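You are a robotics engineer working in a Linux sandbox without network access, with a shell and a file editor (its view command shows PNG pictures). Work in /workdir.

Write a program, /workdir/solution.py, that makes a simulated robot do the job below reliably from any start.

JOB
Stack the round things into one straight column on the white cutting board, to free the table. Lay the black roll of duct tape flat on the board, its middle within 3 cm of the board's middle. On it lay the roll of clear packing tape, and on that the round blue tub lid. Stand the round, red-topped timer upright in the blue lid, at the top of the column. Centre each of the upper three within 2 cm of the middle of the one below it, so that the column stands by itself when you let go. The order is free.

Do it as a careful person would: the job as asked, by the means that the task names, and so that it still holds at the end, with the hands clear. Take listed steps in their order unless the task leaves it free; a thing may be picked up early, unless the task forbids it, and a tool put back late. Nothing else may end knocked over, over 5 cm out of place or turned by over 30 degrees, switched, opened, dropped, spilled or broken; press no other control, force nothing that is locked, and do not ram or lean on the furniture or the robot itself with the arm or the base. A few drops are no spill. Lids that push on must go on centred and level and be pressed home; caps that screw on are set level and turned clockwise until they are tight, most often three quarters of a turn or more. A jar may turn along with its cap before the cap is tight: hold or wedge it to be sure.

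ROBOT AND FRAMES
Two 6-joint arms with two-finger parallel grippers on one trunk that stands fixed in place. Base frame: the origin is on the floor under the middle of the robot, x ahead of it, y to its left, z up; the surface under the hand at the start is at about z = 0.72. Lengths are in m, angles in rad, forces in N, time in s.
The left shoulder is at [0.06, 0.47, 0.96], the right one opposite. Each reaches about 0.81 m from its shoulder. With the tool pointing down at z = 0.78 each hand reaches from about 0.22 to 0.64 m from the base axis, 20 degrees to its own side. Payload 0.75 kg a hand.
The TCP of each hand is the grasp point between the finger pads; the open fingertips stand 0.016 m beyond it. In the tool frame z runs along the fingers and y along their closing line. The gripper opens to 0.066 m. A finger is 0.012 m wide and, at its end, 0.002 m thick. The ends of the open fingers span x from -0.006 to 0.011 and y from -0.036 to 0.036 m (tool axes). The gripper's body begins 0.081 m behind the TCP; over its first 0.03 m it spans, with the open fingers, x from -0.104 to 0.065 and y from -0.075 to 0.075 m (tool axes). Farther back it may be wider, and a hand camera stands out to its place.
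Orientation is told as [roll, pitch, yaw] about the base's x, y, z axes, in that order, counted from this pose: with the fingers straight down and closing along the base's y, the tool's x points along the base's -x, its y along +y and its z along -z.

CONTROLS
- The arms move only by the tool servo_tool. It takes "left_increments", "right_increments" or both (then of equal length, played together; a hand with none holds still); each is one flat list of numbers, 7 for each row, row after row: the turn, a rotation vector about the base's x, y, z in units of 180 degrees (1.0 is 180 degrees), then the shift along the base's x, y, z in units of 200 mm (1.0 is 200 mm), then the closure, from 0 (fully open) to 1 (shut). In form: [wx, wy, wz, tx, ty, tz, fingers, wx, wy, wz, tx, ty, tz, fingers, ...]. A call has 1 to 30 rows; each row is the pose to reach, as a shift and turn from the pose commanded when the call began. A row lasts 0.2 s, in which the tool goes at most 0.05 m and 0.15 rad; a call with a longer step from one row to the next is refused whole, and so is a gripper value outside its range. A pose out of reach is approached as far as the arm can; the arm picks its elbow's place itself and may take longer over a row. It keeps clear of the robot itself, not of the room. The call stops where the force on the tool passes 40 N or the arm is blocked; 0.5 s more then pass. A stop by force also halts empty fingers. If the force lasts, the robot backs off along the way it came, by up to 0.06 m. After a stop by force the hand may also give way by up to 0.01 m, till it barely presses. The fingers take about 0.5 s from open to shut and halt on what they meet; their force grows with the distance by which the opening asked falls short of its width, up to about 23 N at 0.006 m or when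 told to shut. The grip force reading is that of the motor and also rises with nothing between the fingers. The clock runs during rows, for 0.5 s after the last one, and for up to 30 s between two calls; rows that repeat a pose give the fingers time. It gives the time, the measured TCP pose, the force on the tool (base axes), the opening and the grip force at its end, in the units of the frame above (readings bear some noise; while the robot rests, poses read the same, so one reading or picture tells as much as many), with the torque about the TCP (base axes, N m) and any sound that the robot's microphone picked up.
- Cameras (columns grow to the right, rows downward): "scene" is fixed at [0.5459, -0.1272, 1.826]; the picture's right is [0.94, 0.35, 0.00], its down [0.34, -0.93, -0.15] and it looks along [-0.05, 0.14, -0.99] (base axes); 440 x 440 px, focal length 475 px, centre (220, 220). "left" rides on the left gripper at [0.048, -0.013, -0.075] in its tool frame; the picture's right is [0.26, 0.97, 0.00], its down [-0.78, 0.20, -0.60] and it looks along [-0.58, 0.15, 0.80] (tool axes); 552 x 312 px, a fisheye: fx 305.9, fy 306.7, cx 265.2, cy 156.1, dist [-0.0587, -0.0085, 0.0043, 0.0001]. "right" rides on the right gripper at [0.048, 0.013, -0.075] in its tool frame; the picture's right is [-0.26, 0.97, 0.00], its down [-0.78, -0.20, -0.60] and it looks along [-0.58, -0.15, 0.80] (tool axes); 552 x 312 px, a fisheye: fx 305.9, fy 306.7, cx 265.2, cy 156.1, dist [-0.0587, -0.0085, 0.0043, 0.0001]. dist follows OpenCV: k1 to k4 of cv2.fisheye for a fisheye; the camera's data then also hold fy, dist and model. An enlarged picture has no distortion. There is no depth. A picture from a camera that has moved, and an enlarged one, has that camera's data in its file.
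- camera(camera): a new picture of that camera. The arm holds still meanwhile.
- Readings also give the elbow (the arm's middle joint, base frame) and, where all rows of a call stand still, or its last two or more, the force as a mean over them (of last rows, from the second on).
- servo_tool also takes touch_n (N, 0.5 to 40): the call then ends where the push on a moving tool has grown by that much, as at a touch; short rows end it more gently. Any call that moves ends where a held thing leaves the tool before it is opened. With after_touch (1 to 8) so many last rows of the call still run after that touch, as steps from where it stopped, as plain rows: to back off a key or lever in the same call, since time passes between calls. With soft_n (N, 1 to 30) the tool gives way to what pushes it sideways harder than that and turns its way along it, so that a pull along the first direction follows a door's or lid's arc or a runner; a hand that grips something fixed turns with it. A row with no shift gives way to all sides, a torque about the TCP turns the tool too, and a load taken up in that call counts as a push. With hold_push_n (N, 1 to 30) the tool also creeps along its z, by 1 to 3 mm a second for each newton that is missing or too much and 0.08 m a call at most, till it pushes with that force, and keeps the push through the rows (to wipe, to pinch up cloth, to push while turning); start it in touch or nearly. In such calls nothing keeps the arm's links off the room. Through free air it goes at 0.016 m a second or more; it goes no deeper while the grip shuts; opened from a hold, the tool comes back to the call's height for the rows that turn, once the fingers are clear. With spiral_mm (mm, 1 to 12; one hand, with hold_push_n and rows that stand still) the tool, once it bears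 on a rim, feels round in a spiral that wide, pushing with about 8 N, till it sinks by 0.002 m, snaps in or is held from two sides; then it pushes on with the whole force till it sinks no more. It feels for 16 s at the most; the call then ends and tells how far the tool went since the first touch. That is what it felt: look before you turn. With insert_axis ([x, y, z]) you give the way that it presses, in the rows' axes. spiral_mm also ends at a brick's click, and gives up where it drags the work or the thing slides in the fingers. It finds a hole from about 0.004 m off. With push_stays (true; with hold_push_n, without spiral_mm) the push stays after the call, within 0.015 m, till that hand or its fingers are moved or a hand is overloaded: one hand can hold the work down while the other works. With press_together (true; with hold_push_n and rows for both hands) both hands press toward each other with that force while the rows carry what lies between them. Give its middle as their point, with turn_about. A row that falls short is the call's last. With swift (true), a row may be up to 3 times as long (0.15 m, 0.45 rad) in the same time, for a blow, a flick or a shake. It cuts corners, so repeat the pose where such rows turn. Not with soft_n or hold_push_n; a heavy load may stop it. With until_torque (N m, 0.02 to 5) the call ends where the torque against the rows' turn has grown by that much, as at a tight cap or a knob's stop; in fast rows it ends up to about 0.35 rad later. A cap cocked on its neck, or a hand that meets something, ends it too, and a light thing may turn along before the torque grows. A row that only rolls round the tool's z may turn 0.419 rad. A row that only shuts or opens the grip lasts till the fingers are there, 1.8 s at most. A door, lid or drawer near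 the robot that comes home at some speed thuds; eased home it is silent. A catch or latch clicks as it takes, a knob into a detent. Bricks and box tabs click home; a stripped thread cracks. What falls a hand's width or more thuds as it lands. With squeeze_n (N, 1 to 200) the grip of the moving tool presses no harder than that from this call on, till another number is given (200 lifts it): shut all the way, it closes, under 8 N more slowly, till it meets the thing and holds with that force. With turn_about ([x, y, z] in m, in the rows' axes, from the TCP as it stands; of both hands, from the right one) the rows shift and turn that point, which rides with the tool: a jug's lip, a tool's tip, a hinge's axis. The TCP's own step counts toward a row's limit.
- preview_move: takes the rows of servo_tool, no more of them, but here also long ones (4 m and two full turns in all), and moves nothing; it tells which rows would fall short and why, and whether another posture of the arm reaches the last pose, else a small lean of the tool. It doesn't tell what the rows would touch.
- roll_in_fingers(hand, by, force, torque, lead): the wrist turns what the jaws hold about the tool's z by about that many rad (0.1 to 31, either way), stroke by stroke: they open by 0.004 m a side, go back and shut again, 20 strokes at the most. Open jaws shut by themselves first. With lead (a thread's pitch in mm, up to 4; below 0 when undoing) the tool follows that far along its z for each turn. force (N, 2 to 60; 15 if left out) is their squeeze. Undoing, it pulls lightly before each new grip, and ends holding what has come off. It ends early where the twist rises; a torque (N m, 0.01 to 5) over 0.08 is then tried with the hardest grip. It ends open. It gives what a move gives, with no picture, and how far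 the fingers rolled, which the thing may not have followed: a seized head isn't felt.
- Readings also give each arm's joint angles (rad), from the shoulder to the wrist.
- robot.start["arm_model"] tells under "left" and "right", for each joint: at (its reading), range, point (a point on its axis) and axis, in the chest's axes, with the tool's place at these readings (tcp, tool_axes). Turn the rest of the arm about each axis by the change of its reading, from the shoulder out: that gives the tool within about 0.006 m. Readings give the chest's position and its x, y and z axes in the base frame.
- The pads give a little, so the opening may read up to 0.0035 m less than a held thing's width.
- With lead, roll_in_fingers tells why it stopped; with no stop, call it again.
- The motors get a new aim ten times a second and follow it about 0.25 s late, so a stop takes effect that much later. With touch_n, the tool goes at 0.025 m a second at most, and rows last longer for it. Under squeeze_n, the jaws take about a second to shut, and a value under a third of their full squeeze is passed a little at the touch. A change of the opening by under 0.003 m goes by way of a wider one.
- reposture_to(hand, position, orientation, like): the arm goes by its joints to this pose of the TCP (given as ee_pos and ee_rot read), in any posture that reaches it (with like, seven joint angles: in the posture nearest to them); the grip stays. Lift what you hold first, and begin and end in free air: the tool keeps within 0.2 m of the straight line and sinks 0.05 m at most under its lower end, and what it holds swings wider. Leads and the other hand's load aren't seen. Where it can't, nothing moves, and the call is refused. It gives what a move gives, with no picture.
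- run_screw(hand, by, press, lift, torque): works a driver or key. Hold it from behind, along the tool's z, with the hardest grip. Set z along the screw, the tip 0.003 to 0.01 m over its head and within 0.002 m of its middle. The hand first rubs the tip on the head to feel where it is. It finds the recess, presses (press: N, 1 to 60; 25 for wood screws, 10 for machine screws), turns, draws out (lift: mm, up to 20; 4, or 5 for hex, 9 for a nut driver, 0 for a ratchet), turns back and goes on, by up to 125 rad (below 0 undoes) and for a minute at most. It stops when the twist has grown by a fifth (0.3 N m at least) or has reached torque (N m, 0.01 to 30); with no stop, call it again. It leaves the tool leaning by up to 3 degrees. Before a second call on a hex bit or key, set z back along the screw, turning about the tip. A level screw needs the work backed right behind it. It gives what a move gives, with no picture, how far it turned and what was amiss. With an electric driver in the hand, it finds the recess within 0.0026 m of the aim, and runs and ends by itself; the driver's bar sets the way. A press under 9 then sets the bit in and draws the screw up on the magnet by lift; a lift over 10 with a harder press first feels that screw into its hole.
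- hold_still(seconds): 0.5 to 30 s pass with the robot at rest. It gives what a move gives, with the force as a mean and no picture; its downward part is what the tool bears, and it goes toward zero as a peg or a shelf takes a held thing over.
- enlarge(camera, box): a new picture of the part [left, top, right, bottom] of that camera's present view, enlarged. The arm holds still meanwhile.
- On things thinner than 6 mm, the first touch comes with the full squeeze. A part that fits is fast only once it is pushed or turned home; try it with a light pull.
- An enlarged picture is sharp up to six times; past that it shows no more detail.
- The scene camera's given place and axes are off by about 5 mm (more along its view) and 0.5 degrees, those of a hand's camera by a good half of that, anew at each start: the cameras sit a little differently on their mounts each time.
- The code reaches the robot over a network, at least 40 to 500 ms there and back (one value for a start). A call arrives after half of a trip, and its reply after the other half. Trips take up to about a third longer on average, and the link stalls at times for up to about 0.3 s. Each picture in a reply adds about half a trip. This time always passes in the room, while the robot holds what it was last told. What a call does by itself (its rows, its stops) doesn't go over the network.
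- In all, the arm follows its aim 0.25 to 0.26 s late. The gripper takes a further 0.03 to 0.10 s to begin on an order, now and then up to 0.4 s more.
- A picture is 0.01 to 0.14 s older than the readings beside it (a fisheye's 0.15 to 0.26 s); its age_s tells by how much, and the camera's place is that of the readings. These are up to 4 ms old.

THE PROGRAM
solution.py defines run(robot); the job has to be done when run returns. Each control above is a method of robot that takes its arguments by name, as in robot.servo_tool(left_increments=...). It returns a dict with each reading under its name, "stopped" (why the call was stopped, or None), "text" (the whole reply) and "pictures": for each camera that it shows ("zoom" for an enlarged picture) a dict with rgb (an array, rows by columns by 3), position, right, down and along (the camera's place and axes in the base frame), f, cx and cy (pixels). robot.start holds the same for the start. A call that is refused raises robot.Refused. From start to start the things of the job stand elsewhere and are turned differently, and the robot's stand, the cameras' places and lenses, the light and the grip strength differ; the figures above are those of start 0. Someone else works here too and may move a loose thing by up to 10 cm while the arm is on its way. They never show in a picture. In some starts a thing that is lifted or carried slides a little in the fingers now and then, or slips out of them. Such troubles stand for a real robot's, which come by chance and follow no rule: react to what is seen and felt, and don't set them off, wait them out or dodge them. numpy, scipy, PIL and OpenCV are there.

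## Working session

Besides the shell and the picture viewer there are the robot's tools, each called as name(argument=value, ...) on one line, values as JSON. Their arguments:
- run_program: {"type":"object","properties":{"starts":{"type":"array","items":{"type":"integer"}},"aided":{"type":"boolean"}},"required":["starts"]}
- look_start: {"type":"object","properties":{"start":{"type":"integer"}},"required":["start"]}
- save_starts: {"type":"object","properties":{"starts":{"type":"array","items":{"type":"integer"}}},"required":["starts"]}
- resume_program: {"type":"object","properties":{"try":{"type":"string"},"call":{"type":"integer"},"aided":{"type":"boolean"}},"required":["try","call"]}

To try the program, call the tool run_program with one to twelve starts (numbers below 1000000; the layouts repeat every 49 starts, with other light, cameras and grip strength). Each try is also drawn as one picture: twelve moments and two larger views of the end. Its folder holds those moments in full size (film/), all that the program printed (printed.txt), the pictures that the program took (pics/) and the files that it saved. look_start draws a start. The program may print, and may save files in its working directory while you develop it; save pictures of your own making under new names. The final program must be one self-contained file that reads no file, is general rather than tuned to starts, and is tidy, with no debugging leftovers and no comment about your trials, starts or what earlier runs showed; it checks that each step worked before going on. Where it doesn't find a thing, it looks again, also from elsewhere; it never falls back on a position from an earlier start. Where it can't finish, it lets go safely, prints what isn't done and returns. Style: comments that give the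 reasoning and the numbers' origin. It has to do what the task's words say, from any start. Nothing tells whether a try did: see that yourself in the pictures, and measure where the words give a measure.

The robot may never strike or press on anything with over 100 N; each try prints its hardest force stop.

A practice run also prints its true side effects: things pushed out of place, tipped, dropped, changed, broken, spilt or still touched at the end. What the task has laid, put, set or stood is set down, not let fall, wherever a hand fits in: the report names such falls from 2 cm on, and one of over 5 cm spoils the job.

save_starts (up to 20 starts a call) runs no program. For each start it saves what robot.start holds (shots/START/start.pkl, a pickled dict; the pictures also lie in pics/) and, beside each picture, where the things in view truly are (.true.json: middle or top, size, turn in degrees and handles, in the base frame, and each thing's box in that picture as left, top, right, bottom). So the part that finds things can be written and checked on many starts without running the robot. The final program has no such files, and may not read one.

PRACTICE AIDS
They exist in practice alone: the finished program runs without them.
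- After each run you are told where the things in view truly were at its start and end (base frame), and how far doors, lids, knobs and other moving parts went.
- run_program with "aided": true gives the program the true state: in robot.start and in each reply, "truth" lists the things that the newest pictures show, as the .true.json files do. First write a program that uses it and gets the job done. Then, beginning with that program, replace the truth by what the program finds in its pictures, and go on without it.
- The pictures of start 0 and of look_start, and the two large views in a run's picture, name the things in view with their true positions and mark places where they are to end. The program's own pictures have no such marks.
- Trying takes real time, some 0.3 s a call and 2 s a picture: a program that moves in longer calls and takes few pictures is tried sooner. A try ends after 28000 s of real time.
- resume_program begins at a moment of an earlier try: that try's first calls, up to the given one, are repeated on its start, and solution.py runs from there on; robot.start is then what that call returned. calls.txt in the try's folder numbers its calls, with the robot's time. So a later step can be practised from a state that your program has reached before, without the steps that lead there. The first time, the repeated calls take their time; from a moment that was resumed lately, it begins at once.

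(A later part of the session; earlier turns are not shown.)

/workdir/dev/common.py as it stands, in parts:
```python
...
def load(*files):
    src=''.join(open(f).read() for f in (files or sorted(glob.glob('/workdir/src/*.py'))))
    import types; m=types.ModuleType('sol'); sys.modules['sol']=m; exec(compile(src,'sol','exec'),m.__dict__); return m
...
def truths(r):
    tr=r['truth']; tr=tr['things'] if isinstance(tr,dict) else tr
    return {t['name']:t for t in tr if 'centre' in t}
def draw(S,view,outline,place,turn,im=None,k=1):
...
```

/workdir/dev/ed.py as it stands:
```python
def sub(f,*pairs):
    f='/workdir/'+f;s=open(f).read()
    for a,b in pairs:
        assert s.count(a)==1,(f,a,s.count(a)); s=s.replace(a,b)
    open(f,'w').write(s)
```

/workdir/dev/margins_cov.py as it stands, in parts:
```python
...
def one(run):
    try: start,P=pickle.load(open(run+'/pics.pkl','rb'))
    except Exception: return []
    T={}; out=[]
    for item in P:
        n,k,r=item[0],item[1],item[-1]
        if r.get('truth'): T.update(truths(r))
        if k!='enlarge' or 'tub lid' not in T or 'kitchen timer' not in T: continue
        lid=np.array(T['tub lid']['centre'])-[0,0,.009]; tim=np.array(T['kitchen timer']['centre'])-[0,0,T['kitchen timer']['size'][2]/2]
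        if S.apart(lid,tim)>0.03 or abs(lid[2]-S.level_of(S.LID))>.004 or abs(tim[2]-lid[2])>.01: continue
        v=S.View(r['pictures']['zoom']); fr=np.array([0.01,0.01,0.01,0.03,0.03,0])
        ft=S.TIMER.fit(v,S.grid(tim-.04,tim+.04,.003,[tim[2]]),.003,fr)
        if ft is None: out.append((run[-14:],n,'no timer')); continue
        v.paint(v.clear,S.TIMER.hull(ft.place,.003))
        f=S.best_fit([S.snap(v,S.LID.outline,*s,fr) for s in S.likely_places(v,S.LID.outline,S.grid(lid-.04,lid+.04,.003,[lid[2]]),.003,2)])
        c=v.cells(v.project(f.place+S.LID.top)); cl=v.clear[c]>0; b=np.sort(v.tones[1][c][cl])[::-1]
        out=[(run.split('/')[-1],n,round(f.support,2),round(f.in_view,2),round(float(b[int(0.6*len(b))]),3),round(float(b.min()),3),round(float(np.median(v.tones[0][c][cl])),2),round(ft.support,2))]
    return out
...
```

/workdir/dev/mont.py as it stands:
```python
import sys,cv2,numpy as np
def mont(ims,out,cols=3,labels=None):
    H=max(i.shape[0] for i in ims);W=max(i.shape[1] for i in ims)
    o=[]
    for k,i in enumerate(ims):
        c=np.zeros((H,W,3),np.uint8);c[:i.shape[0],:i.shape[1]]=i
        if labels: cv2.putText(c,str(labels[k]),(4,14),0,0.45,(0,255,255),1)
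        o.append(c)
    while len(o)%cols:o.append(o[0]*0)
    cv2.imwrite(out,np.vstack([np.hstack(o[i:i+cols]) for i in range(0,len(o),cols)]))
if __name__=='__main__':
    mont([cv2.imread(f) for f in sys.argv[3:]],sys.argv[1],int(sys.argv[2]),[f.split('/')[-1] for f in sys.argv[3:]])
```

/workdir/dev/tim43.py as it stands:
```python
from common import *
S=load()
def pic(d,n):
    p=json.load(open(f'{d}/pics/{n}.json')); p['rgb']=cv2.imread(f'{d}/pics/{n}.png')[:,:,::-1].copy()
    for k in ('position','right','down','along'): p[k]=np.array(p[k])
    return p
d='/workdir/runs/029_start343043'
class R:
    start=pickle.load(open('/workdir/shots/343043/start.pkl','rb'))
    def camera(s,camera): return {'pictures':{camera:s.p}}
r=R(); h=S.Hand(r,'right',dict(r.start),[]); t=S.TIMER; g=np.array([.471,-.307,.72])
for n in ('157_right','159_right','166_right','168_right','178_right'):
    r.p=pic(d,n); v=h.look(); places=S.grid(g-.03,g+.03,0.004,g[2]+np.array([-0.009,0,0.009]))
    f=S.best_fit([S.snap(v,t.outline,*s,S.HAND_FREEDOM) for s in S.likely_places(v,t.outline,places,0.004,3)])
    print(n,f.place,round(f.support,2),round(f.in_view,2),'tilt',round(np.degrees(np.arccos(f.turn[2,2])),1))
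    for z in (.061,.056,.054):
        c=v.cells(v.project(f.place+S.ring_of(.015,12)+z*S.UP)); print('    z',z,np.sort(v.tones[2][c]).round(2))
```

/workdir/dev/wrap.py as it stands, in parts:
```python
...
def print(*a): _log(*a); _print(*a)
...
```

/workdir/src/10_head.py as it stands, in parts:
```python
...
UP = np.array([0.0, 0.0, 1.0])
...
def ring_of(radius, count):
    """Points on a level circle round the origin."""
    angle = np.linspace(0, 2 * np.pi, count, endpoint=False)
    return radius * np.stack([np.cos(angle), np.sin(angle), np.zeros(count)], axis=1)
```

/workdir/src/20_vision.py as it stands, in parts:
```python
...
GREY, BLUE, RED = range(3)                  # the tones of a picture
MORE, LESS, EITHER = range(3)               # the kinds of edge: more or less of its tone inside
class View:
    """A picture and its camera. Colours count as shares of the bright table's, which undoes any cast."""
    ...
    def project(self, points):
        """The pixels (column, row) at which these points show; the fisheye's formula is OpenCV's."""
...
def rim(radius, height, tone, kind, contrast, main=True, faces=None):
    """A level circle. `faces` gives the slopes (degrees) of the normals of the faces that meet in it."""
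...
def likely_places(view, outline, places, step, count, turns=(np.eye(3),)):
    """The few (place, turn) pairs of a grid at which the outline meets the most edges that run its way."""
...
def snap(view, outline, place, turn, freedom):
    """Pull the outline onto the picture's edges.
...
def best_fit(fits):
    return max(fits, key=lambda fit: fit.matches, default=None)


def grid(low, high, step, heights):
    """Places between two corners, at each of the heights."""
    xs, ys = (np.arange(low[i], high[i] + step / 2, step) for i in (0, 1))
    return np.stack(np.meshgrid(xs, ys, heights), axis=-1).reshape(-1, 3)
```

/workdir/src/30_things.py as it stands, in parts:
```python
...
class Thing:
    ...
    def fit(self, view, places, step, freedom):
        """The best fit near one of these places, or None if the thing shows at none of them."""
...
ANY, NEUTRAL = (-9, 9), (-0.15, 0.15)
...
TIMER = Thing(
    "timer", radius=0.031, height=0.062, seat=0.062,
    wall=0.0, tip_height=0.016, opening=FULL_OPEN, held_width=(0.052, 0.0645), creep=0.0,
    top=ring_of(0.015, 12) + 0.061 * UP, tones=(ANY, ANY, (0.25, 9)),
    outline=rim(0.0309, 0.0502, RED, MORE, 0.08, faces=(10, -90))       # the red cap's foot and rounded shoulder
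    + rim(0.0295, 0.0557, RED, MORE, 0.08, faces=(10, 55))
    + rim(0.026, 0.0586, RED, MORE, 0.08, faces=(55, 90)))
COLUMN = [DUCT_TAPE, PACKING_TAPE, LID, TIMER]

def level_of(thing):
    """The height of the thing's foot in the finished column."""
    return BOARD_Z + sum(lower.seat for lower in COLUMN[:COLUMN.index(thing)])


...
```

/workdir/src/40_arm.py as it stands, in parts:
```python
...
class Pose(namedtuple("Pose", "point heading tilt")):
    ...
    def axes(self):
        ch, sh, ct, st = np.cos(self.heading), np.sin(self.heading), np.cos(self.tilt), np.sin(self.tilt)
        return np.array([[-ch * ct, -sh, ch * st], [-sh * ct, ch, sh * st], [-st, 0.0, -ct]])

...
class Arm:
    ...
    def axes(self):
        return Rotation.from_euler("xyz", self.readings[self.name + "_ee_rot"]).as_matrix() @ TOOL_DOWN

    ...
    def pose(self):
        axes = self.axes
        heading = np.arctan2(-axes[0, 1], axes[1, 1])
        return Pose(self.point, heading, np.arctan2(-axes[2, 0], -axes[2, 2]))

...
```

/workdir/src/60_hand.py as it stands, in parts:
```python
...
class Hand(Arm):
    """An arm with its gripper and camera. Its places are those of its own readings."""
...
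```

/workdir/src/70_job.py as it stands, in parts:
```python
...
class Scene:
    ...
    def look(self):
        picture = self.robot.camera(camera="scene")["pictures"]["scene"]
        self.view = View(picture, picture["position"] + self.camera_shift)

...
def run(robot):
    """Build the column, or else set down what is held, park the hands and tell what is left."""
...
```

View /workdir/dev/a.png

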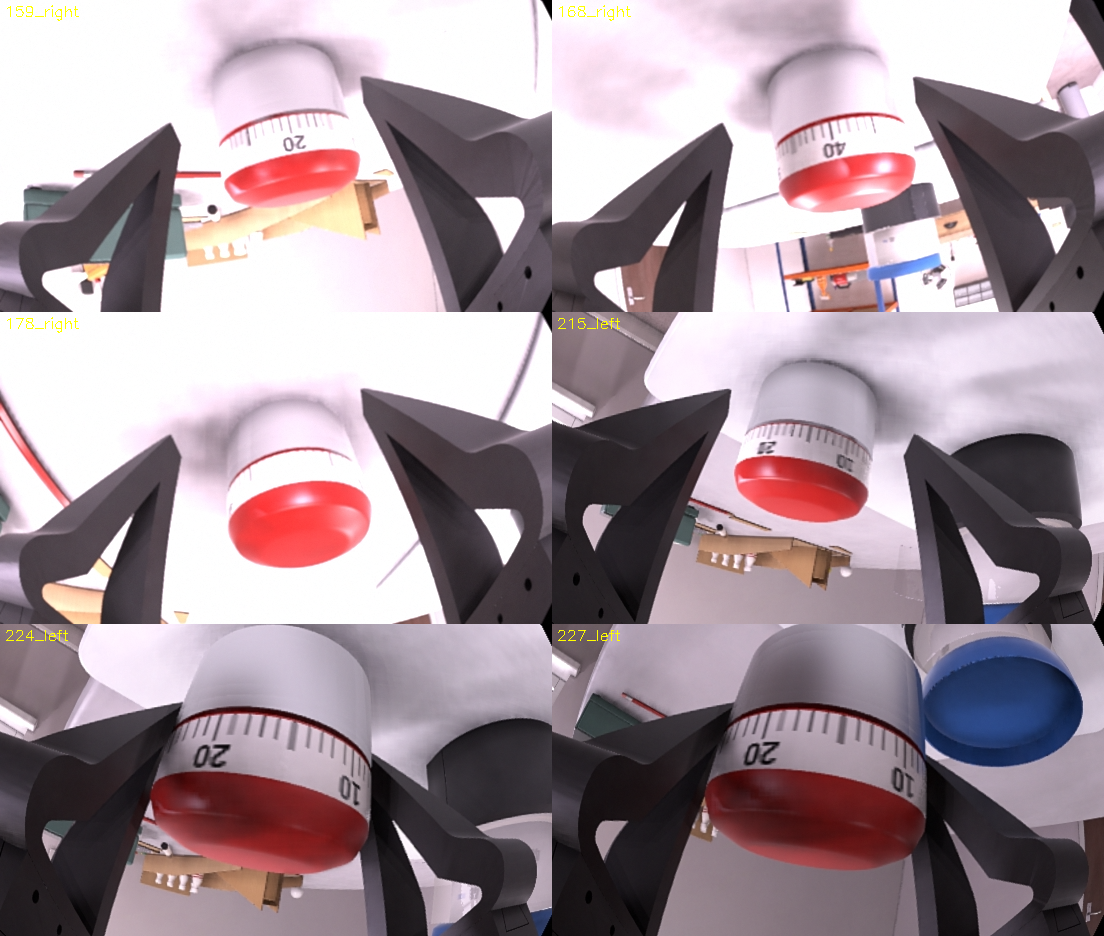

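```bash
cd /workdir && for s in 588033 637008; do ls runs/029_start$s/pics | grep -E "(left|right|scene).png" | head -14| tr '\n' ' '; echo; done
python - <<'E'
import glob,sys,cv2
sys.path.insert(0,'dev')
from mont import mont
ims=[];lab=[]
for s in (294042,588033,637008):
    fs=sorted(f for f in glob.glob(f'runs/029_start{s}/pics/*.png') if 'zoom' not in f and '000_' not in f)
    sc=[i for i,f in enumerate(fs) if 'scene' in f]
    a,b=sc[1],sc[2]
    for f in (fs[a],fs[a+1],fs[a+2],fs[b]):
        im=cv2.imread(f); 
        if 'scene' in f: im=cv2.resize(im,(312,312))
        else: im=cv2.resize(im,(414,234))
        ims.append(im);lab.append(f'{s} '+f.split('/')[-1])
mont(ims,'dev/a.png',4,lab)
E
```

```text
000_left.png 000_right.png 000_scene.png 005_scene.png 013_left.png 016_left.png 022_left.png 025_left.png 028_left.png 046_scene.png 053_left.png 056_left.png 058_left.png 061_scene.png 
000_left.png 000_right.png 000_scene.png 004_scene.png 013_left.png 019_left.png 025_left.png 029_left.png 031_left.png 049_scene.png 056_left.png 061_left.png 062_left.png 065_scene.png 
```

View /workdir/dev/a.png

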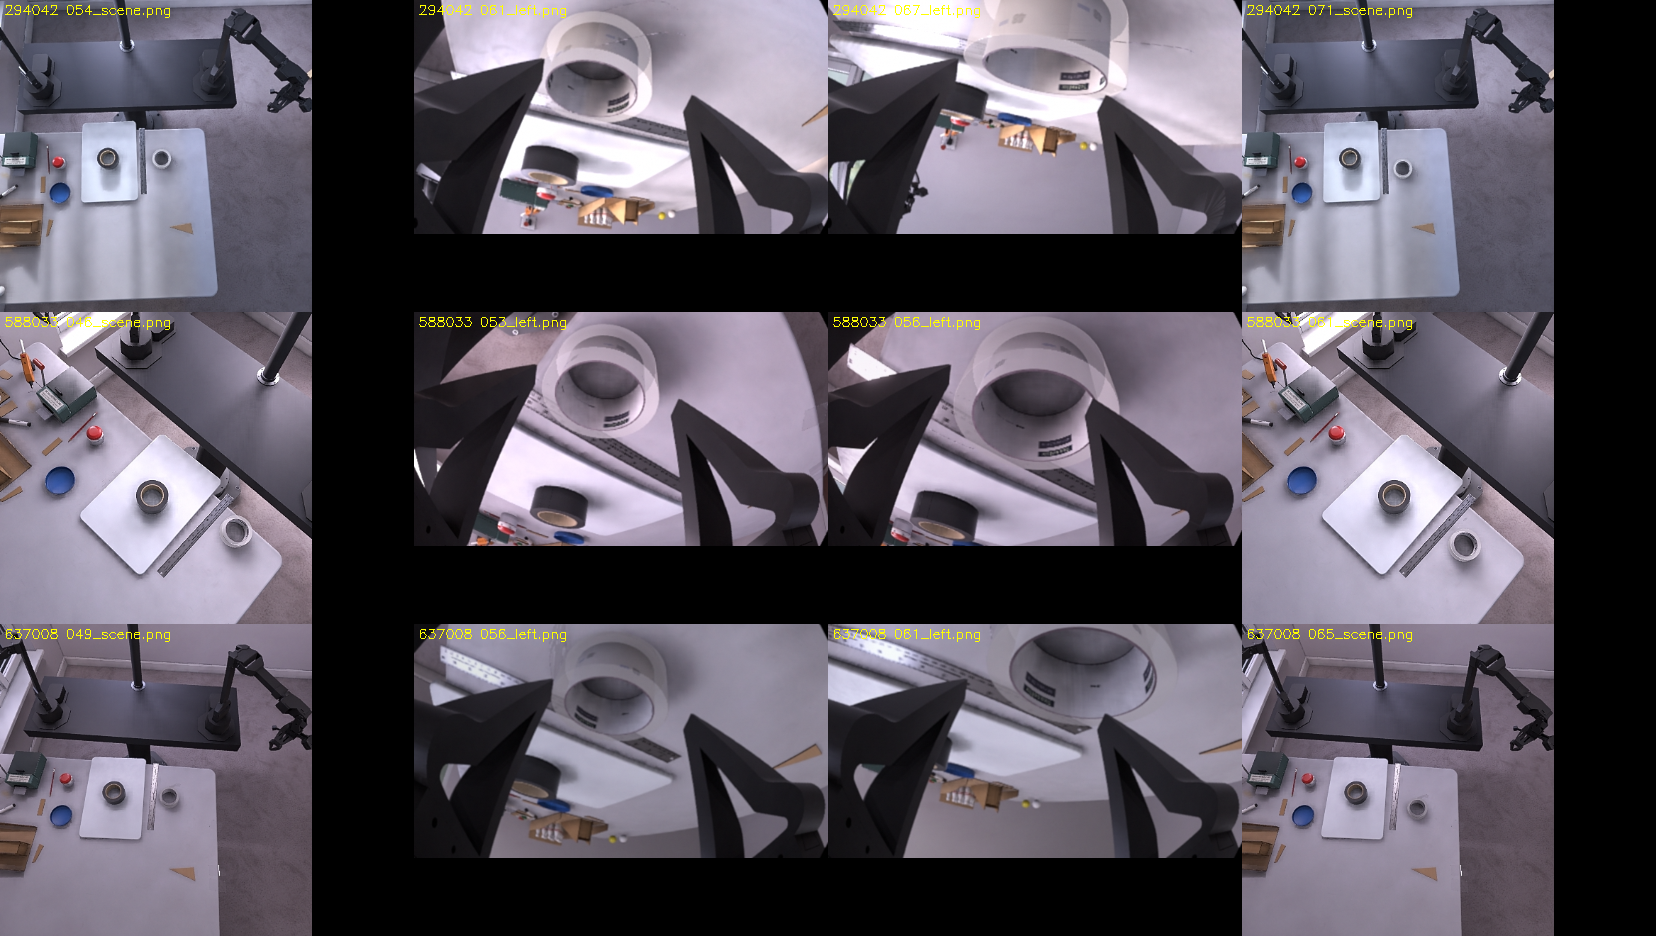

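```bash
cd /workdir/dev && cat common.py && cat > timgate.py <<'E'
from common import *
from multiprocessing import Pool
S=load()
def pic(f):
    p=json.load(open(f[:-4]+'.json')); p['rgb']=cv2.imread(f)[:,:,::-1].copy()
    for k in ('position','right','down','along'): p[k]=np.array(p[k])
    return p
class R: pass
def one(run):
    start,P=pickle.load(open(run+'/pics.pkl','rb')); T={}; out=[]
    rb=R(); rb.start=start; rd=dict(start); H={c:S.Hand(rb,c,rd,[]) for c in ('left','right')}
    t=S.TIMER
    for n,k,held,r in P:
        if r.get('truth'): T.update(truths(r))
        if k!='camera' or held or 'kitchen timer' not in T: continue
        c=list(r['pictures'])[0]
        if c=='scene': continue
        h=H[c]; rb.camera=lambda camera: r; p=r['pictures'][c]
        ax=np.array([p[k] for k in ("right","down","along")]).T@h.camera_axes
        rd[c+'_ee_pos']=p['position']-ax@h.camera_place; rd[c+'_ee_rot']=S.Rotation.from_matrix(ax@S.TOOL_DOWN).as_euler('xyz')
        tr=T['kitchen timer']; foot=np.array(tr['centre'])-[0,0,tr['size'][2]/2]
        if np.linalg.norm(np.array(tr['centre'])-(h.point+0.05*h.axes[:,2]))>0.13: continue
        v=h.look()
        places=S.grid(foot-0.02,foot+0.02,0.004,foot[2]+np.array([-0.009,0,0.009]))
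        f=S.best_fit([S.snap(v,t.outline,*s,S.HAND_FREEDOM) for s in S.likely_places(v,t.outline,places,0.004,3)])
        if f is None: continue
        q=[]
        for z in (.061,.058,.056,.054):
            cells=v.cells(v.project(f.place+S.ring_of(.015,12)+z*S.UP)); q.append(float(np.percentile(v.tones[2][cells],35)))
        out.append((run.split('/')[-1],n,round(float(f.support),2),round(float(h.pose.tilt),2),np.round(q,2)))
    return out
if __name__=='__main__':
    runs=[r for r in sorted(glob.glob('/workdir/runs/0*')) if os.path.exists(r+'/pics.pkl')]
    with Pool(2) as p: res=sum(p.map(one,runs),[])
    print(len(res))
    for i in range(4): print(i,[(r[0],r[1],r[3],r[4][i]) for r in sorted(res,key=lambda r:r[4][i])[:5]])
    print('support',[(r[0],r[1],r[2],r[3]) for r in sorted(res,key=lambda r:r[2])[:12]])
    for lo,hi in ((0,.3),(.3,.5),(.5,.7),(.7,.85),(.85,1.2)):
        s=[r[2] for r in res if lo<=r[3]<hi]
        if s: print(lo,hi,len(s),min(s),np.median(s))
E
python timgate.py
```

```text
import pickle,sys,glob,json,time
sys.path.insert(0,'/workdir/dev')
from mont import mont
def load(*files):
    src=''.join(open(f).read() for f in (files or sorted(glob.glob('/workdir/src/*.py'))))
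    import types; m=types.ModuleType('sol'); sys.modules['sol']=m; exec(compile(src,'sol','exec'),m.__dict__); return m
import numpy as np,cv2
np.set_printoptions(precision=4,suppress=True,linewidth=220)
def truths(r):
    tr=r['truth']; tr=tr['things'] if isinstance(tr,dict) else tr
    return {t['name']:t for t in tr if 'centre' in t}
def draw(S,view,outline,place,turn,im=None,k=1):
    if im is None:
        im=view.picture['rgb'][:,:,::-1].copy(); im[view.clear==0]//=2
        im=cv2.resize(im,None,fx=k,fy=k,interpolation=cv2.INTER_CUBIC)
    px,n,sh,cl=outline.seen(view,place,turn); off,f=S.nearest_edges(view,outline,px,n,3)
    for u,s,o,ff in zip(px,sh&cl,off,f):
        if s: cv2.circle(im,tuple(int(round((a+.5)*k-.5)) for a in u),1,(0,255,0) if ff and abs(o)<1.2 else (0,255,255) if ff else (255,0,255),-1)
    return imTraceback (most recent call last):
  File "/workdir/dev/timgate.py", line 33, in <module>
    runs=[r for r in sorted(glob.glob('/workdir/runs/0*')) if os.path.exists(r+'/pics.pkl')]
                                                              ^^
NameError: name 'os' is not defined. Did you forget to import 'os'?
```

```bash
cd /workdir/dev && sed -i '1a import os' timgate.py && python timgate.py
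```

```text
multiprocessing.pool.RemoteTraceback: 
"""
Traceback (most recent call last):
  File "/workdir/dev/timgate.py", line 11, in one
    start,P=pickle.load(open(run+'/pics.pkl','rb')); T={}; out=[]
            ~~~~~~~~~~~^^^^^^^^^^^^^^^^^^^^^^^^^^^^
EOFError: Ran out of input
"""

The above exception was the direct cause of the following exception:

Traceback (most recent call last):
  File "/workdir/dev/timgate.py", line 35, in <module>
    with Pool(2) as p: res=sum(p.map(one,runs),[])
                               ~~~~~^^^^^^^^^^
EOFError: Ran out of input
```

```bash
cd /workdir/dev && sed -i "s|if os.path.exists(r+'/pics.pkl')\]|if os.path.exists(r+'/pics.pkl') and os.path.getsize(r+'/pics.pkl')>1e5]|" timgate.py && python timgate.py
```

```text
multiprocessing.pool.RemoteTraceback: 
"""
Traceback (most recent call last):
  File "/workdir/dev/timgate.py", line 11, in one
    start,P=pickle.load(open(run+'/pics.pkl','rb')); T={}; out=[]
            ~~~~~~~~~~~^^^^^^^^^^^^^^^^^^^^^^^^^^^^
EOFError: Ran out of input
"""

The above exception was the direct cause of the following exception:

Traceback (most recent call last):
  File "/workdir/dev/timgate.py", line 35, in <module>
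    with Pool(2) as p: res=sum(p.map(one,runs),[])
                               ~~~~~^^^^^^^^^^
EOFError: Ran out of input
```

```bash
cd /workdir/dev && python - <<'E'
s=open('timgate.py').read()
s=s.replace("    start,P=pickle.load(open(run+'/pics.pkl','rb')); T={}; out=[]","    try: start,P=pickle.load(open(run+'/pics.pkl','rb'))\n    except Exception: return []\n    T={}; out=[]")
open('timgate.py','w').write(s)
E
python timgate.py
```

```text
207
0 [('014_start940', 139, 0.41, np.float64(-0.05)), ('009_start9', 150, 0.4, np.float64(-0.01)), ('011_start11', 101, 0.29, np.float64(-0.01)), ('013_start30', 118, 0.23, np.float64(-0.01)), ('014_start840', 82, 0.3, np.float64(-0.01))]
1 [('014_start940', 139, 0.41, np.float64(-0.05)), ('013_start30', 118, 0.23, np.float64(-0.01)), ('009_start9', 150, 0.4, np.float64(-0.0)), ('010_start11', 76, 0.3, np.float64(-0.0)), ('010_start9', 114, 0.41, np.float64(0.0))]
2 [('014_start940', 139, 0.41, np.float64(-0.05)), ('013_start30', 118, 0.23, np.float64(-0.01)), ('014_start840', 82, 0.3, np.float64(-0.01)), ('009_start9', 150, 0.4, np.float64(0.0)), ('010_start11', 76, 0.3, np.float64(-0.0))]
3 [('014_start940', 139, 0.41, np.float64(-0.05)), ('013_start30', 118, 0.23, np.float64(-0.01)), ('014_start840', 82, 0.3, np.float64(-0.01)), ('009_start9', 150, 0.4, np.float64(0.0)), ('010_start11', 76, 0.3, np.float64(-0.0))]
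support [('009_start9', 150, 0.0, 0.4), ('010_start11', 76, 0.0, 0.3), ('010_start5', 83, 0.0, 0.38), ('010_start9', 114, 0.0, 0.41), ('011_start11', 101, 0.0, 0.29), ('011_start5', 78, 0.0, 0.38), ('011_start54', 105, 0.0, 0.38), ('012_start26', 82, 0.0, 0.3), ('013_start30', 118, 0.0, 0.23), ('013_start37', 79, 0.0, 0.31), ('014_start1040', 92, 0.0, 0.23), ('014_start740', 83, 0.0, 0.38)]
0 0.3 83 0.0 1.0
0.3 0.5 108 0.0 1.0
0.5 0.7 16 0.77 0.86
```

```bash
cd /workdir/dev && sed -i "s|    print(len(res))|    res=[r for r in res if r[2]>0.45]; print(len(res))|" timgate.py && python timgate.py | sed 's/np.float64//g'
```

```text
191
0 [('008_start22', 145, 0.68, (0.21)), ('014_start490', 122, 0.38, (0.3)), ('023_start4909', 159, 0.45, (0.33)), ('011_start8', 159, 0.22, (0.34)), ('013_start34', 218, 0.22, (0.34))]
1 [('023_start4909', 159, 0.45, (0.29)), ('014_start490', 122, 0.38, (0.31)), ('011_start8', 159, 0.22, (0.33)), ('013_start34', 218, 0.22, (0.34)), ('025_start1262', 120, 0.3, (0.35))]
2 [('014_start490', 122, 0.38, (0.32)), ('023_start4909', 159, 0.45, (0.33)), ('011_start8', 159, 0.22, (0.34)), ('013_start34', 218, 0.22, (0.34)), ('025_start1262', 120, 0.3, (0.37))]
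3 [('023_start4909', 159, 0.45, (0.33)), ('011_start8', 159, 0.22, (0.34)), ('014_start490', 122, 0.38, (0.34)), ('025_start1262', 120, 0.3, (0.35)), ('012_start23', 178, 0.23, (0.39))]
support [('008_start22', 143, 0.77, 0.67), ('008_start22', 145, 0.77, 0.68), ('009_start28', 176, 0.81, 0.68), ('014_start790', 122, 0.82, 0.6), ('014_start790', 124, 0.84, 0.6), ('023_start49028', 217, 0.84, 0.68), ('025_start49028', 168, 0.84, 0.67), ('013_start29', 201, 0.86, 0.6), ('025_start1100', 150, 0.86, 0.67), ('025_start1100', 152, 0.86, 0.68), ('010_start9', 158, 0.88, 0.6), ('013_start36', 194, 0.91, 0.15)]
0 0.3 80 0.91 1.0
0.3 0.5 95 0.94 1.0
0.5 0.7 16 0.77 0.86
```

```bash
cd /workdir/dev && cat > tim43b.py <<'E'
exec(open('tim43.py').read().split("for n in")[0])
ims=[]
for n in ('159_right','168_right'):
    r.p=pic(d,n); v=h.look(); places=S.grid(g-.03,g+.03,0.004,g[2]+np.array([-0.009,0,0.009]))
    f=S.best_fit([S.snap(v,t.outline,*s,S.HAND_FREEDOM) for s in S.likely_places(v,t.outline,places,0.004,3)])
    print(n,f.support,f.matches)
    im=draw(S,v,t.outline,f.place,f.turn,k=4); c=(v.project(f.place+[0,0,.05])*4).astype(int)
    ims.append(im[c[1]-220:c[1]+200,c[0]-340:c[0]+340])
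mont(ims,'a.png',2)
E
python tim43b.py
```

```text
159_right 0.75 42
168_right 0.75 42
```

View /workdir/dev/a.png

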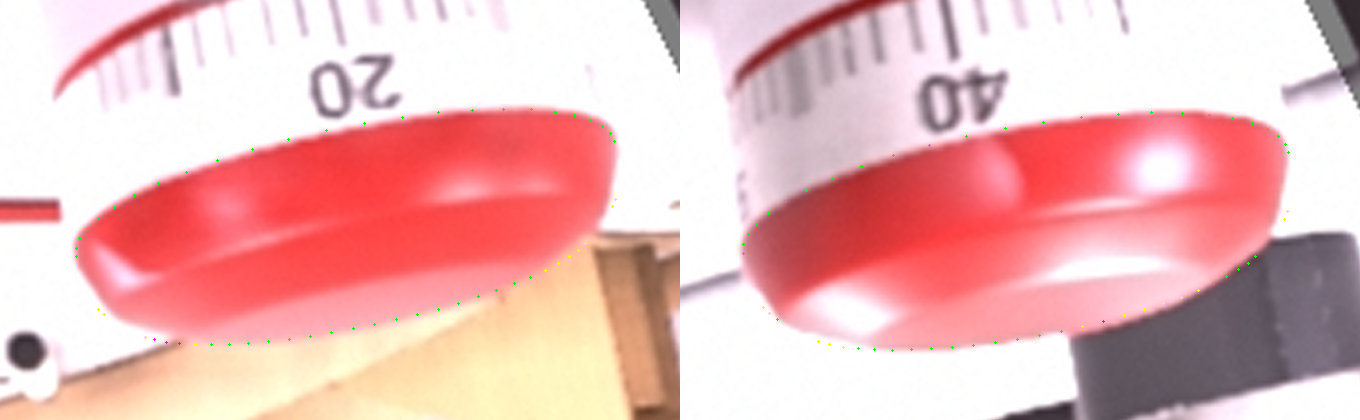

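```bash
cd /workdir/dev && cat > timset.py <<'E'
import os
from common import *
from multiprocessing import Pool
S=load()
class R: pass
def one(run):
    try: start,P=pickle.load(open(run+'/pics.pkl','rb'))
    except Exception: return []
    T={}; out=[]
    rb=R(); rb.start=start; rd=dict(start); H={c:S.Hand(rb,c,rd,[]) for c in ('left','right')}
    t=S.TIMER
    for n,k,held,r in P:
        if r.get('truth'): T.update(truths(r))
        if k!='camera' or held or 'kitchen timer' not in T: continue
        c=list(r['pictures'])[0]
        if c=='scene': continue
        h=H[c]; rb.camera=lambda camera: r; p=r['pictures'][c]
        ax=np.array([p[k] for k in ("right","down","along")]).T@h.camera_axes
        rd[c+'_ee_pos']=p['position']-ax@h.camera_place; rd[c+'_ee_rot']=S.Rotation.from_matrix(ax@S.TOOL_DOWN).as_euler('xyz')
        tr=T['kitchen timer']; foot=np.array(tr['centre'])-[0,0,tr['size'][2]/2]
        if np.linalg.norm(np.array(tr['centre'])-(h.point+0.05*h.axes[:,2]))>0.13: continue
        v=h.look()
        places=S.grid(foot-0.02,foot+0.02,0.004,foot[2]+np.array([-0.009,0,0.009]))
        f=S.best_fit([S.snap(v,t.outline,*s,S.HAND_FREEDOM) for s in S.likely_places(v,t.outline,places,0.004,3)])
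        if f is None or f.support<0.45: continue
        out.append((run.split('/')[-1],n,float(h.pose.tilt),v.picture,v.position,v.axes,v.clear,f.place,f.turn,f.support))
    return out
if __name__=='__main__':
    runs=[r for r in sorted(glob.glob('/workdir/runs/0*')) if os.path.exists(r+'/pics.pkl')]
    with Pool(2) as p: res=sum(p.map(one,runs),[])
    exec(open('tim43.py').read().split("for n in")[0].replace('S=load()',''))
    for n in ('159_right','168_right'):
        r.p=pic(d,n); v=h.look(); places=S.grid(g-.03,g+.03,0.004,g[2]+np.array([-0.009,0,0.009]))
        f=S.best_fit([S.snap(v,t.outline,*s,S.HAND_FREEDOM) for s in S.likely_places(v,t.outline,places,0.004,3)])
        res.append(('343043',n,.75,v.picture,v.position,v.axes,v.clear,f.place,f.turn,f.support))
    pickle.dump(res,open('/tmp/timset.pkl','wb'))
E
python timset.py; cat > timopt.py <<'E'
from common import *
from multiprocessing import Pool
import itertools
S=load(); res=pickle.load(open('/tmp/timset.pkl','rb'))
def view(r):
    v=S.View(r[3],r[4],r[5]); v.clear=r[6]; return v
hard=[r for r in res if r[2]>0.5]; V=[view(r) for r in hard]
def outline(r2,z2,r3,z3):
    s1=np.degrees(np.arctan2(0.0309-r2,z2-0.0502)); s2=np.degrees(np.arctan2(r2-r3,z3-z2))
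    return S.rim(0.0309,0.0502,S.RED,S.MORE,0.08,faces=(s1,-90))+S.rim(r2,z2,S.RED,S.MORE,0.08,faces=(s1,s2))+S.rim(r3,z3,S.RED,S.MORE,0.08,faces=(s2,90))
def ev(p):
    o=outline(*p); s=[S.snap(v,o,r[7],r[8],S.HAND_FREEDOM).support for v,r in zip(V,hard)]
    return np.mean(s),min(s),p
if __name__=='__main__':
    P=list(itertools.product((.0285,.029,.0295),(.055,.056,.057),(.018,.021,.024),(.059,.060,.061)))
    with Pool(2) as p: out=p.map(ev,P)
    for o in sorted(out,reverse=True)[:10]: print(o)
    print('now',np.mean([r[9] for r in hard]),min(r[9] for r in hard))
E
time python timopt.py
```

```text
(np.float64(0.978174603174603), np.float64(0.8035714285714286), (0.0285, 0.057, 0.021, 0.061))
(np.float64(0.978174603174603), np.float64(0.8035714285714286), (0.0285, 0.056, 0.021, 0.06))
(np.float64(0.9761904761904763), np.float64(0.7678571428571429), (0.0285, 0.056, 0.018, 0.06))
(np.float64(0.976190476190476), np.float64(0.8035714285714286), (0.0285, 0.056, 0.018, 0.061))
(np.float64(0.9751984126984126), np.float64(0.8035714285714286), (0.0285, 0.055, 0.021, 0.059))
(np.float64(0.9732142857142859), np.float64(0.8214285714285714), (0.0295, 0.055, 0.021, 0.061))
(np.float64(0.9722222222222222), np.float64(0.7321428571428571), (0.0285, 0.056, 0.021, 0.059))
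(np.float64(0.9702380952380953), np.float64(0.8214285714285714), (0.029, 0.055, 0.021, 0.059))
(np.float64(0.9702380952380953), np.float64(0.8214285714285714), (0.0285, 0.056, 0.024, 0.059))
(np.float64(0.9702380952380953), np.float64(0.7857142857142857), (0.029, 0.055, 0.018, 0.06))
now 0.8584656084656085 0.75
real	1m4.489s
user	1m55.541s
sys	0m0.304s
```

```bash
cd /workdir/dev && cat > timopt2.py <<'E'
from timopt import *
import itertools
def ev2(p):
    o=outline(*p) if p else S.TIMER.outline; s=[];d=[];ti=[]
    for r in res:
        f=S.snap(view(r),o,r[7],r[8],S.HAND_FREEDOM); s.append(f.support); d.append(f.place+0.05*f.turn[:,2]-r[7]-0.05*r[8][:,2]); ti.append(np.degrees(np.arccos(f.turn[2,2])))
    s=np.array(s); d=np.array(d)*1000
    return p,s.mean().round(3),np.sort(s)[:5].round(2),'shift',np.abs(d).max(0).round(1),d.mean(0).round(1),'tilt',np.mean(ti).round(1),np.max(ti).round(1)
if __name__=='__main__':
    with Pool(2) as p:
        for o in p.map(ev2,[None,(.029,.0555,.021,.0605),(.0285,.056,.021,.060),(.029,.056,.021,.061),(.0295,.055,.021,.061),(.0285,.0565,.021,.0605)]): print(*o)
E
python timopt2.py; cat survey_all.py | head -50
```

```text
None 0.972 [0.75 0.75 0.77 0.77 0.79] shift [0.9 1.7 1.4] [ 0. -0. -0.] tilt 2.0 5.8
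(0.029, 0.0555, 0.021, 0.0605) 0.974 [0.79 0.8  0.83 0.88 0.91] shift [2.7 3.6 1.6] [-0.5 -0.1  0.7] tilt 2.0 5.9
(0.0285, 0.056, 0.021, 0.06) 0.993 [0.8  0.82 0.83 0.85 0.88] shift [2.7 2.6 2. ] [-0.6 -0.1  1.1] tilt 2.1 5.7
(0.029, 0.056, 0.021, 0.061) 0.978 [0.77 0.84 0.89 0.9  0.91] shift [3.8 5.  2.2] [-0.3 -0.1  0.3] tilt 1.9 5.5
(0.0295, 0.055, 0.021, 0.061) 0.965 [0.82 0.82 0.88 0.89 0.89] shift [3.6 4.5 2.2] [-0.3 -0.1  0.3] tilt 2.0 6.1
(0.0285, 0.0565, 0.021, 0.0605) 0.995 [0.8  0.82 0.88 0.89 0.94] shift [2.5 2.5 1.5] [-0.5 -0.1  0.6] tilt 1.9 5.3
from common import *
import os
from multiprocessing import Pool
S=load()
NAMES = {'duct tape': 'duct tape', 'packing tape': 'packing tape roll', 'tub lid': 'tub lid', 'timer': 'kitchen timer'}
class R: pass
def one(n):
    st=pickle.load(open(f'/workdir/shots/{n}/start.pkl','rb'))
    T={t['name']:t for t in json.load(open(f'/workdir/shots/{n}/pics/000_scene.true.json'))['things']  if 'centre' in t}
    out=dict(n=n)
    for c in ('scene','left','right'):
        rgb=st['pictures'][c]['rgb'].astype(np.float32); g=rgb.mean(2)
        p=np.percentile(rgb,85,axis=(0,1))
        d=g-cv2.GaussianBlur(g,(0,0),1.5)
        gx=np.abs(np.diff(g,axis=1)); g3=np.abs(g[:,4:]-g[:,:-4])
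        out[c]=dict(p85=p.mean(),cast=(p[2]-p[0])/p.mean(),cast2=(p[1]-(p[0]+p[2])/2)/p.mean(),sat=(rgb.max(2)>=254).mean(),noise=np.median(np.abs(d))/p.mean(),sharp=np.percentile(gx,99.5)/np.percentile(g3,99.5))
    r=R(); r.start=st
    for c in ('left','right'):
        h=S.Hand(r,c,dict(st),[]); out[c]['shift']=np.linalg.norm(h.camera_shift)
    sc=S.Scene(r); sc.view=S.View(st['pictures']['scene'])
    ok=sc.find_board(); out['board']=ok
    if not ok:
        sc.board=S.Fit(np.array([.48,0,S.BOARD_Z]),np.eye(3),0,0,0)
    out['rank']={}; out['err']={}
    for t in S.COLUMN:
        if NAMES[t.name] not in T: out['rank'][t.name]=-2; continue
        tr=np.array(T[NAMES[t.name]]['centre'])
        places=S.grid(*S.TABLE_AREA,0.008,[S.TABLE_Z]); places=places[t.has_colour(sc.view,places)]
        gs=S.likely_places(sc.view,t.outline,places,0.008,4)
        ds=[S.apart(p,tr) for p,_ in gs]
        out['rank'][t.name]=next((i for i,d in enumerate(ds) if d<0.05),-1); out['err'][t.name]=min(ds,default=9)
    return out
if __name__=='__main__':
    ns=sorted(int(x) for x in os.listdir('/workdir/shots') if x.isdigit())
    with Pool(2) as p: res=p.map(one,ns)
    pickle.dump(res,open('/tmp/survey_all.pkl','wb'))
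```

```bash
cd /workdir/dev && cat margins.py; python margins.py 023 025 014 2>&1 | sed 's/np.float64//g' | grep -A6 -i "^timer" | cut -c1-400; cp -r ../src src_028; python - <<'E'
from ed import sub
sub('src/30_things.py',
("""    top=ring_of(0.015, 12) + 0.061 * UP, tones=(ANY, ANY, (0.25, 9)),
    outline=rim(0.0309, 0.0502, RED, MORE, 0.08, faces=(10, -90))       # the red cap's foot and rounded shoulder
    + rim(0.0295, 0.0557, RED, MORE, 0.08, faces=(10, 55))
    + rim(0.026, 0.0586, RED, MORE, 0.08, faces=(55, 90)))
""","""    top=ring_of(0.015, 12) + 0.056 * UP, tones=(ANY, ANY, (0.2, 9)),    # inside the cap: its top glares from aside
    outline=rim(0.0309, 0.0502, RED, MORE, 0.08, faces=(21, -90))       # the red cap's foot, shoulder and flat top
    + rim(0.0285, 0.0565, RED, MORE, 0.08, faces=(21, 62))
    + rim(0.021, 0.0605, RED, MORE, 0.08, faces=(62, 90)))
"""))
E
echo NEW; python margins.py 023 025 014 2>&1 | sed 's/np.float64//g' | grep -A6 -i "^timer" | cut -c1-400
```

```text
# margins of the fits on stored pictures: python margins.py 012 013 ...
from common import *
from multiprocessing import Pool
S=load()
NAMES = {'duct tape': 'duct tape', 'packing tape': 'packing tape roll', 'tub lid': 'tub lid', 'timer': 'kitchen timer'}
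def one(run):
    start,P=pickle.load(open(run+'/pics.pkl','rb')); T={}; out=[]; done=set()
    for n,k,held,r in P:
        if r.get('truth'): T.update(truths(r))
        if k!='enlarge': continue
        v=S.View(r['pictures']['zoom'])
        for t in S.COLUMN:
            tr=T.get(NAMES[t.name])
            if not tr: continue
            c=np.array(tr['centre']); foot=c-[0,0,tr['size'][2]/2]
            px=v.project(foot+t.height*S.UP); h,w=v.clear.shape
            if np.hypot(px[0]-w/2,px[1]-h/2)>0.2*w: continue
            if any(S.apart(np.array(o['centre']),c)<0.05 and o['centre'][2]>c[2]+0.005 for nm,o in T.items() if nm in NAMES.values()): continue
            if abs(foot[2]-S.level_of(t))>0.004 and foot[2]>0.735: continue
            key=(t.name,*np.round(c,2))
            if key in done: continue
            done.add(key)
            places=S.grid(foot-0.04,foot+0.04,0.003,[foot[2]])
            fits=[S.snap(v,t.outline,*s,np.array([0.01,0.01,0.01,0.03,0.03,0])) for s in S.likely_places(v,t.outline,places,0.003,2)]
            f=S.best_fit(fits)
            cells=v.cells(v.project(f.place+t.top)); tones=np.moveaxis(v.tones,0,2)[cells]
            out.append((run[-12:].split('start')[-1],n,t.name,f.support,bool(t.has_colour(v,f.place)),np.percentile(tones,35,axis=0),np.percentile(tones,65,axis=0)))
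    return out
if __name__=='__main__':
    runs=[r for a in sys.argv[1:] for r in sorted(glob.glob(f'/workdir/runs/{a}_*'))]
    with Pool(2) as p: res=sum(p.map(one,runs),[])
    for t in S.COLUMN:
        R=[r for r in res if r[2]==t.name]; print(t.name,len(R),t.tones)
        print('  support',[(r[0],r[1],round(r[3],2)) for r in sorted(R,key=lambda r:r[3])[:5]],'no colour',[(r[0],r[1]) for r in R if not r[4]])
        for i,nm in enumerate(('grey','blue','red')):
            print('  ',nm,'low',[(r[0],round(float(r[5][i]),2)) for r in sorted(R,key=lambda r:r[5][i])[:3]],'high',[(r[0],round(float(r[6][i]),2)) for r in sorted(R,key=lambda r:-r[6][i])[:3]])
timer 61 ((-9, 9), (-9, 9), (0.25, 9))
  support [('4909', 188, (0.86)), ('49028', 4, (0.91)), ('49028', 4, (0.91)), ('740', 159, (0.93)), ('490033', 4, (0.95))] no colour []
   grey low [('49028', 0.28), ('49028', 0.28), ('4925', 0.29)] high [('890', 0.67), ('49001', 0.67), ('1100', 0.66)]
   blue low [('490003', -0.8), ('490033', -0.8), ('4916', -0.79)] high [('890', -0.36), ('890', -0.39), ('1262', -0.42)]
   red low [('4925', 0.42), ('890', 0.43), ('1262', 0.45)] high [('4916', 0.81), ('490003', 0.8), ('490033', 0.77)]
NEW
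timer 61 ((-9, 9), (-9, 9), (0.2, 9))
  support [('4909', 188, (0.86)), ('49028', 4, (0.91)), ('49028', 4, (0.91)), ('690', 4, (0.91)), ('540', 192, (0.93))] no colour []
   grey low [('49028', 0.28), ('49028', 0.28), ('4925', 0.29)] high [('890', 0.66), ('49001', 0.66), ('1100', 0.65)]
   blue low [('490003', -0.8), ('490033', -0.8), ('4916', -0.8)] high [('890', -0.36), ('890', -0.4), ('1262', -0.42)]
   red low [('4925', 0.42), ('890', 0.43), ('890', 0.45)] high [('4916', 0.81), ('490003', 0.8), ('490033', 0.77)]
```

```bash
cd /workdir/dev && cat > timscene.py <<'E'
from common import *
from multiprocessing import Pool
O=load(*sorted(glob.glob('/workdir/dev/src_028/*.py'))); S=load()
def one(run):
    start,P=pickle.load(open(run+'/pics.pkl','rb')); T={}; out=[]; done=set()
    for n,k,held,r in P:
        if r.get('truth'): T.update(truths(r))
        if k!='enlarge' or 'kitchen timer' not in T: continue
        v=S.View(r['pictures']['zoom']); tr=T['kitchen timer']
        c=np.array(tr['centre']); foot=c-[0,0,tr['size'][2]/2]
        px=v.project(foot+0.062*S.UP); h,w=v.clear.shape
        if np.hypot(px[0]-w/2,px[1]-h/2)>0.2*w: continue
        if abs(foot[2]-S.level_of(S.TIMER))>0.004 and foot[2]>0.735: continue
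        key=tuple(np.round(c,2))
        if key in done: continue
        done.add(key); row=[]
        for t in (O.TIMER,S.TIMER):
            f=t.fit(v,S.grid(foot-0.04,foot+0.04,0.003,[foot[2]]),0.003,np.array([0.01,0.01,0.01,0.03,0.03,0]))
            if f is None: row+= [np.nan]*4; continue
            top=f.place+t.height*f.turn[:,2]; ft=top[2]-t.height; ray=top-v.position
            pl=top+ray*(foot[2]-ft)/ray[2]
            row+=[*(pl[:2]-foot[:2]),ft-foot[2],np.arccos(f.turn[2,2])]
        out.append(row)
    return out
if __name__=='__main__':
    runs=[r for a in ('023','025','014') for r in sorted(glob.glob(f'/workdir/runs/{a}_*'))]
    with Pool(2) as p: a=np.array(sum(p.map(one,runs),[]))
    print(len(a),np.isnan(a).sum(0))
    print('height err old',a[:,2].mean(),a[:,2].min(),a[:,2].max(),'new',a[:,6].mean(),a[:,6].min(),a[:,6].max())
    print('xy change',np.abs(a[:,4:6]-a[:,:2]).max(0),'lean old',a[:,3].max(),'new',a[:,7].max())
E
python timscene.py; python survey_all.py && python - <<'E'
import pickle,collections
r=pickle.load(open('/tmp/survey_all.pkl','rb'))
print(len(r),collections.Counter(x['rank']['timer'] for x in r))
E
```

```text
61 [0 0 0 0 0 0 0 0]
height err old 0.00147171366273687 -0.00977859164024708 0.014772996410885031 new 0.002348927465794764 -0.008384101356827767 0.014438566659428997
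xy change [0.0002 0.0002] lean old 0.025782305825559168 new 0.03957284886449138
Still running in the background as job /tmp/bash_jobs.1000/ddb9faa00f39 (pid 9173).
```

```bash
cd /workdir/dev && cat heldset.py | head -40; cat holds.py | head -40; cat wrap.py
```

```text
import sys; sys.path.insert(0,'/workdir/dev')
from common import *
H=[]
for f in sorted(glob.glob('/workdir/runs/00[89]_start*/pics.pkl')):
    start,P=pickle.load(open(f,'rb'))
    for n,k,held,r in P:
        if held: H.append((f.split('/')[-2],n,held,r,start))
pickle.dump(H,open('/workdir/dev/held.pkl','wb'))
print(len(H))
ims=[];lab=[]
for name in ('duct tape','packing tape','tub lid','timer'):
    hs=sorted([h for h in H if h[2][1]==name],key=lambda h:h[2][2])
    print(name,[(round(h[2][2],2),h[2][3]) for h in hs])
    for i in np.linspace(0,len(hs)-1,4).astype(int):
        h=hs[i]; ims.append(cv2.resize(h[3]['pictures'][h[2][0]]['rgb'][:,:,::-1],None,fx=.75,fy=.75)); lab.append(f'{h[0]} {h[2][0]} t{h[2][2]:.2f} s{h[2][3]}')
mont(ims,'/tmp/show.png',4,lab)
# holds.py RUN: one line for each carry
import sys,glob,re
for f in sorted(glob.glob(f'/workdir/runs/{sys.argv[1]}_start*/log.txt'),key=lambda f:int(f.split('start')[1].split('/')[0])):
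    st=f.split('start')[1].split('/')[0]
    if sys.argv[2:] and st not in sys.argv[2:]: continue
    line=''
    for l in open(f):
        l=re.sub(r' +',' ',l.rstrip()).replace('[ ','[').replace(' ]',']')
        if 'PICK' in l:
            if line: print(line)
            m=re.search(r'PICK (\w+).* (left|right) cost \S+ tilt (\S+)',l); line=f'{st:>3} {m[1][:4]} {m[2][0]} t{m[3]}'
        elif 'gripped' in l: m=re.search(r'true \[(\S+) (\S+) (\S+)\]',l); line+=f' g{float(m[3]):.0f} |'
        elif 'droop' in l: m=re.search(r'droop (\S+) (\(kept\))?.*true \[(\S+) (\S+) (\S+)\] tilt (\S+)',l); line+=f" {float(m[1]):.0f}{'k' if m[2] else ''}({float(m[5]):.0f},{m[6]})"
        elif 'down at' in l: m=re.search(r'at \[(\S+) (\S+) (\S+)\]',l); line+=f' | down {float(m[3]):.0f}'
        elif 'survey' in l and line:
            name=line.split()[1].strip(); p=[p for p in l.split('survey ')[1].split(' | ') if p.startswith(name[:3])][0]; line+=' '+p.split()[-1]
        elif 'Looking' in l or 'Once more' in l or 'Giving' in l or 'STOP' in l or 'SOUND' in l: line+=' !'+l.split(']',1)[1].replace('Looking again after this: ','')[:70]
    print(line)


# ---------------- dev logging ----------------
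import pickle as _pk, traceback as _tb
np.set_printoptions(precision=1, suppress=True, linewidth=200)
_L = []; _P = []; _T = {}; _S = dict(t=0.0, n=0, held=None)
_NAMES = {'duct tape': 'duct tape', 'packing tape': 'packing tape roll', 'tub lid': 'tub lid', 'timer': 'kitchen timer'}
def _log(*a): _L.append(f"[{_S['n']:3d} {_S['t']:5.0f}] " + ' '.join(str(x) for x in a))
def _mm(v): return np.round(np.asarray(v) * 1000, 1)
def _true(thing):
    t = _T.get(_NAMES[thing.name])
    if t is None: return np.full(3, np.nan), np.nan
    return np.array(t['centre']) - [0, 0, t['size'][2] / 2], t.get('tilt')
class _R:
    def __init__(s, r): s.r = r; s.start = r.start; s.Refused = r.Refused
    def __getattr__(s, k):
        def f(**kw):
            r = getattr(s.r, k)(**kw); _S['n'] += 1; _S['t'] = r.get('time_s', _S['t'])
            if r.get('truth'):
                tr = r['truth']; tr = tr['things'] if isinstance(tr, dict) else tr
                for t in tr:
                    if t.get('centre'): _T[t['name']] = t
            if r.get('stopped'): _log('STOP', r['stopped'])
            if r.get('pictures'): _P.append((_S['n'], k, _S['held'], {a: b for a, b in r.items() if a != 'text'}))
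            for line in r.get('text', '').split('\n'):
                if 'sound' in line.lower() or 'thud' in line.lower(): _log('SOUND', line)
            return r
        return f
def _wrap(cls, name, after=None, before=None):
    old = getattr(cls, name)
    def new(self, *a, **k):
        if before: before(self, *a, **k)
        r = old(self, *a, **k)
        if after: after(r, self, *a, **k)
        return r
    setattr(cls, name, new)
_wrap(Job, 'survey', lambda r, j: _log('survey', ' | '.join(f"{t.name[:4]} {_mm(j.seen[t].place)} e{_mm(j.seen[t].place - _true(t)[0])} l{np.degrees(j.seen[t].lean):.0f}/{_true(t)[1]} off{apart(j.seen[t].place, j.goal_of(t)) * 1000:.0f}" for t in COLUMN), '| board', _mm(_T['cutting board']['centre'][:2]) if _T else ''))
_wrap(Hand, 'pick', lambda r, h, t, *a: _log('gripped w', _mm(h.width), 'tcp-true', _mm((h.point - _true(t)[0]) @ about_z(h.pose.heading)), 'F', h.readings[h.name + '_finger_force']),
      lambda h, t, p, plan, o: _log('PICK', t.name, h.name, f'cost {plan.cost:.2f} tilt {plan.tilt:.2f} side {plan.side} h {plan.pick_heading:.2f}->{plan.place_heading:.2f}', _mm(p), '->', _mm(plan.goal), 'want', _mm(grip_offset(t, plan.tilt, plan.side))))
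_wrap(Hand, 'sight', lambda r, h, t, g, *a: _log('  sight d', _mm(r - g), 'e', _mm(r - _true(t)[0])))
_wrap(Arm, 'settle', lambda r, h, p, w, **k: _log('    settle', _S['e'], '->', _mm(h.point - h.within_reach(p).point)), lambda h, p, w, **k: _S.update(e=_mm(h.point - h.within_reach(p).point)))
def _held(r, h, t, plan, before):
    _S['held'] = None
    _log('  droop', _mm(r), '(kept)' if r is before else '', 'w', _mm(h.width), 'tcp-true', _mm((h.point - _true(t)[0]) @ about_z(h.pose.heading)), 'tilt', _true(t)[1])
_wrap(Hand, 'droop', _held, lambda h, t, plan, b: _S.update(held=(h.name, t.name, plan.tilt, plan.side, h.width, tuple(h.pose), h.camera_shift)))
_Z = []
_wrap(Arm, 'send', lambda r, h, rows, **k: _Z.append(h.point[2]))
_wrap(Hand, 'feel_down', lambda r, h, m: _log('  feel', r, _mm(np.diff(_Z))), lambda h, m: (_Z.clear(), _Z.append(h.point[2])))
_wrap(Hand, 'set_down', lambda r, h, t, p, d: _log('  down at', _mm(h.point - p.point), 'w', _mm(h.width)))
_run = run; _print = print
def print(*a): _log(*a); _print(*a)
def run(robot):
    try: _run(_R(robot))
    except Exception: _log(_tb.format_exc()); _print(_tb.format_exc()[-600:])
    finally:
        open('log.txt', 'w').write('\n'.join(_L) + '\n'); _pk.dump((robot.start, _P), open('pics.pkl', 'wb'))
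```

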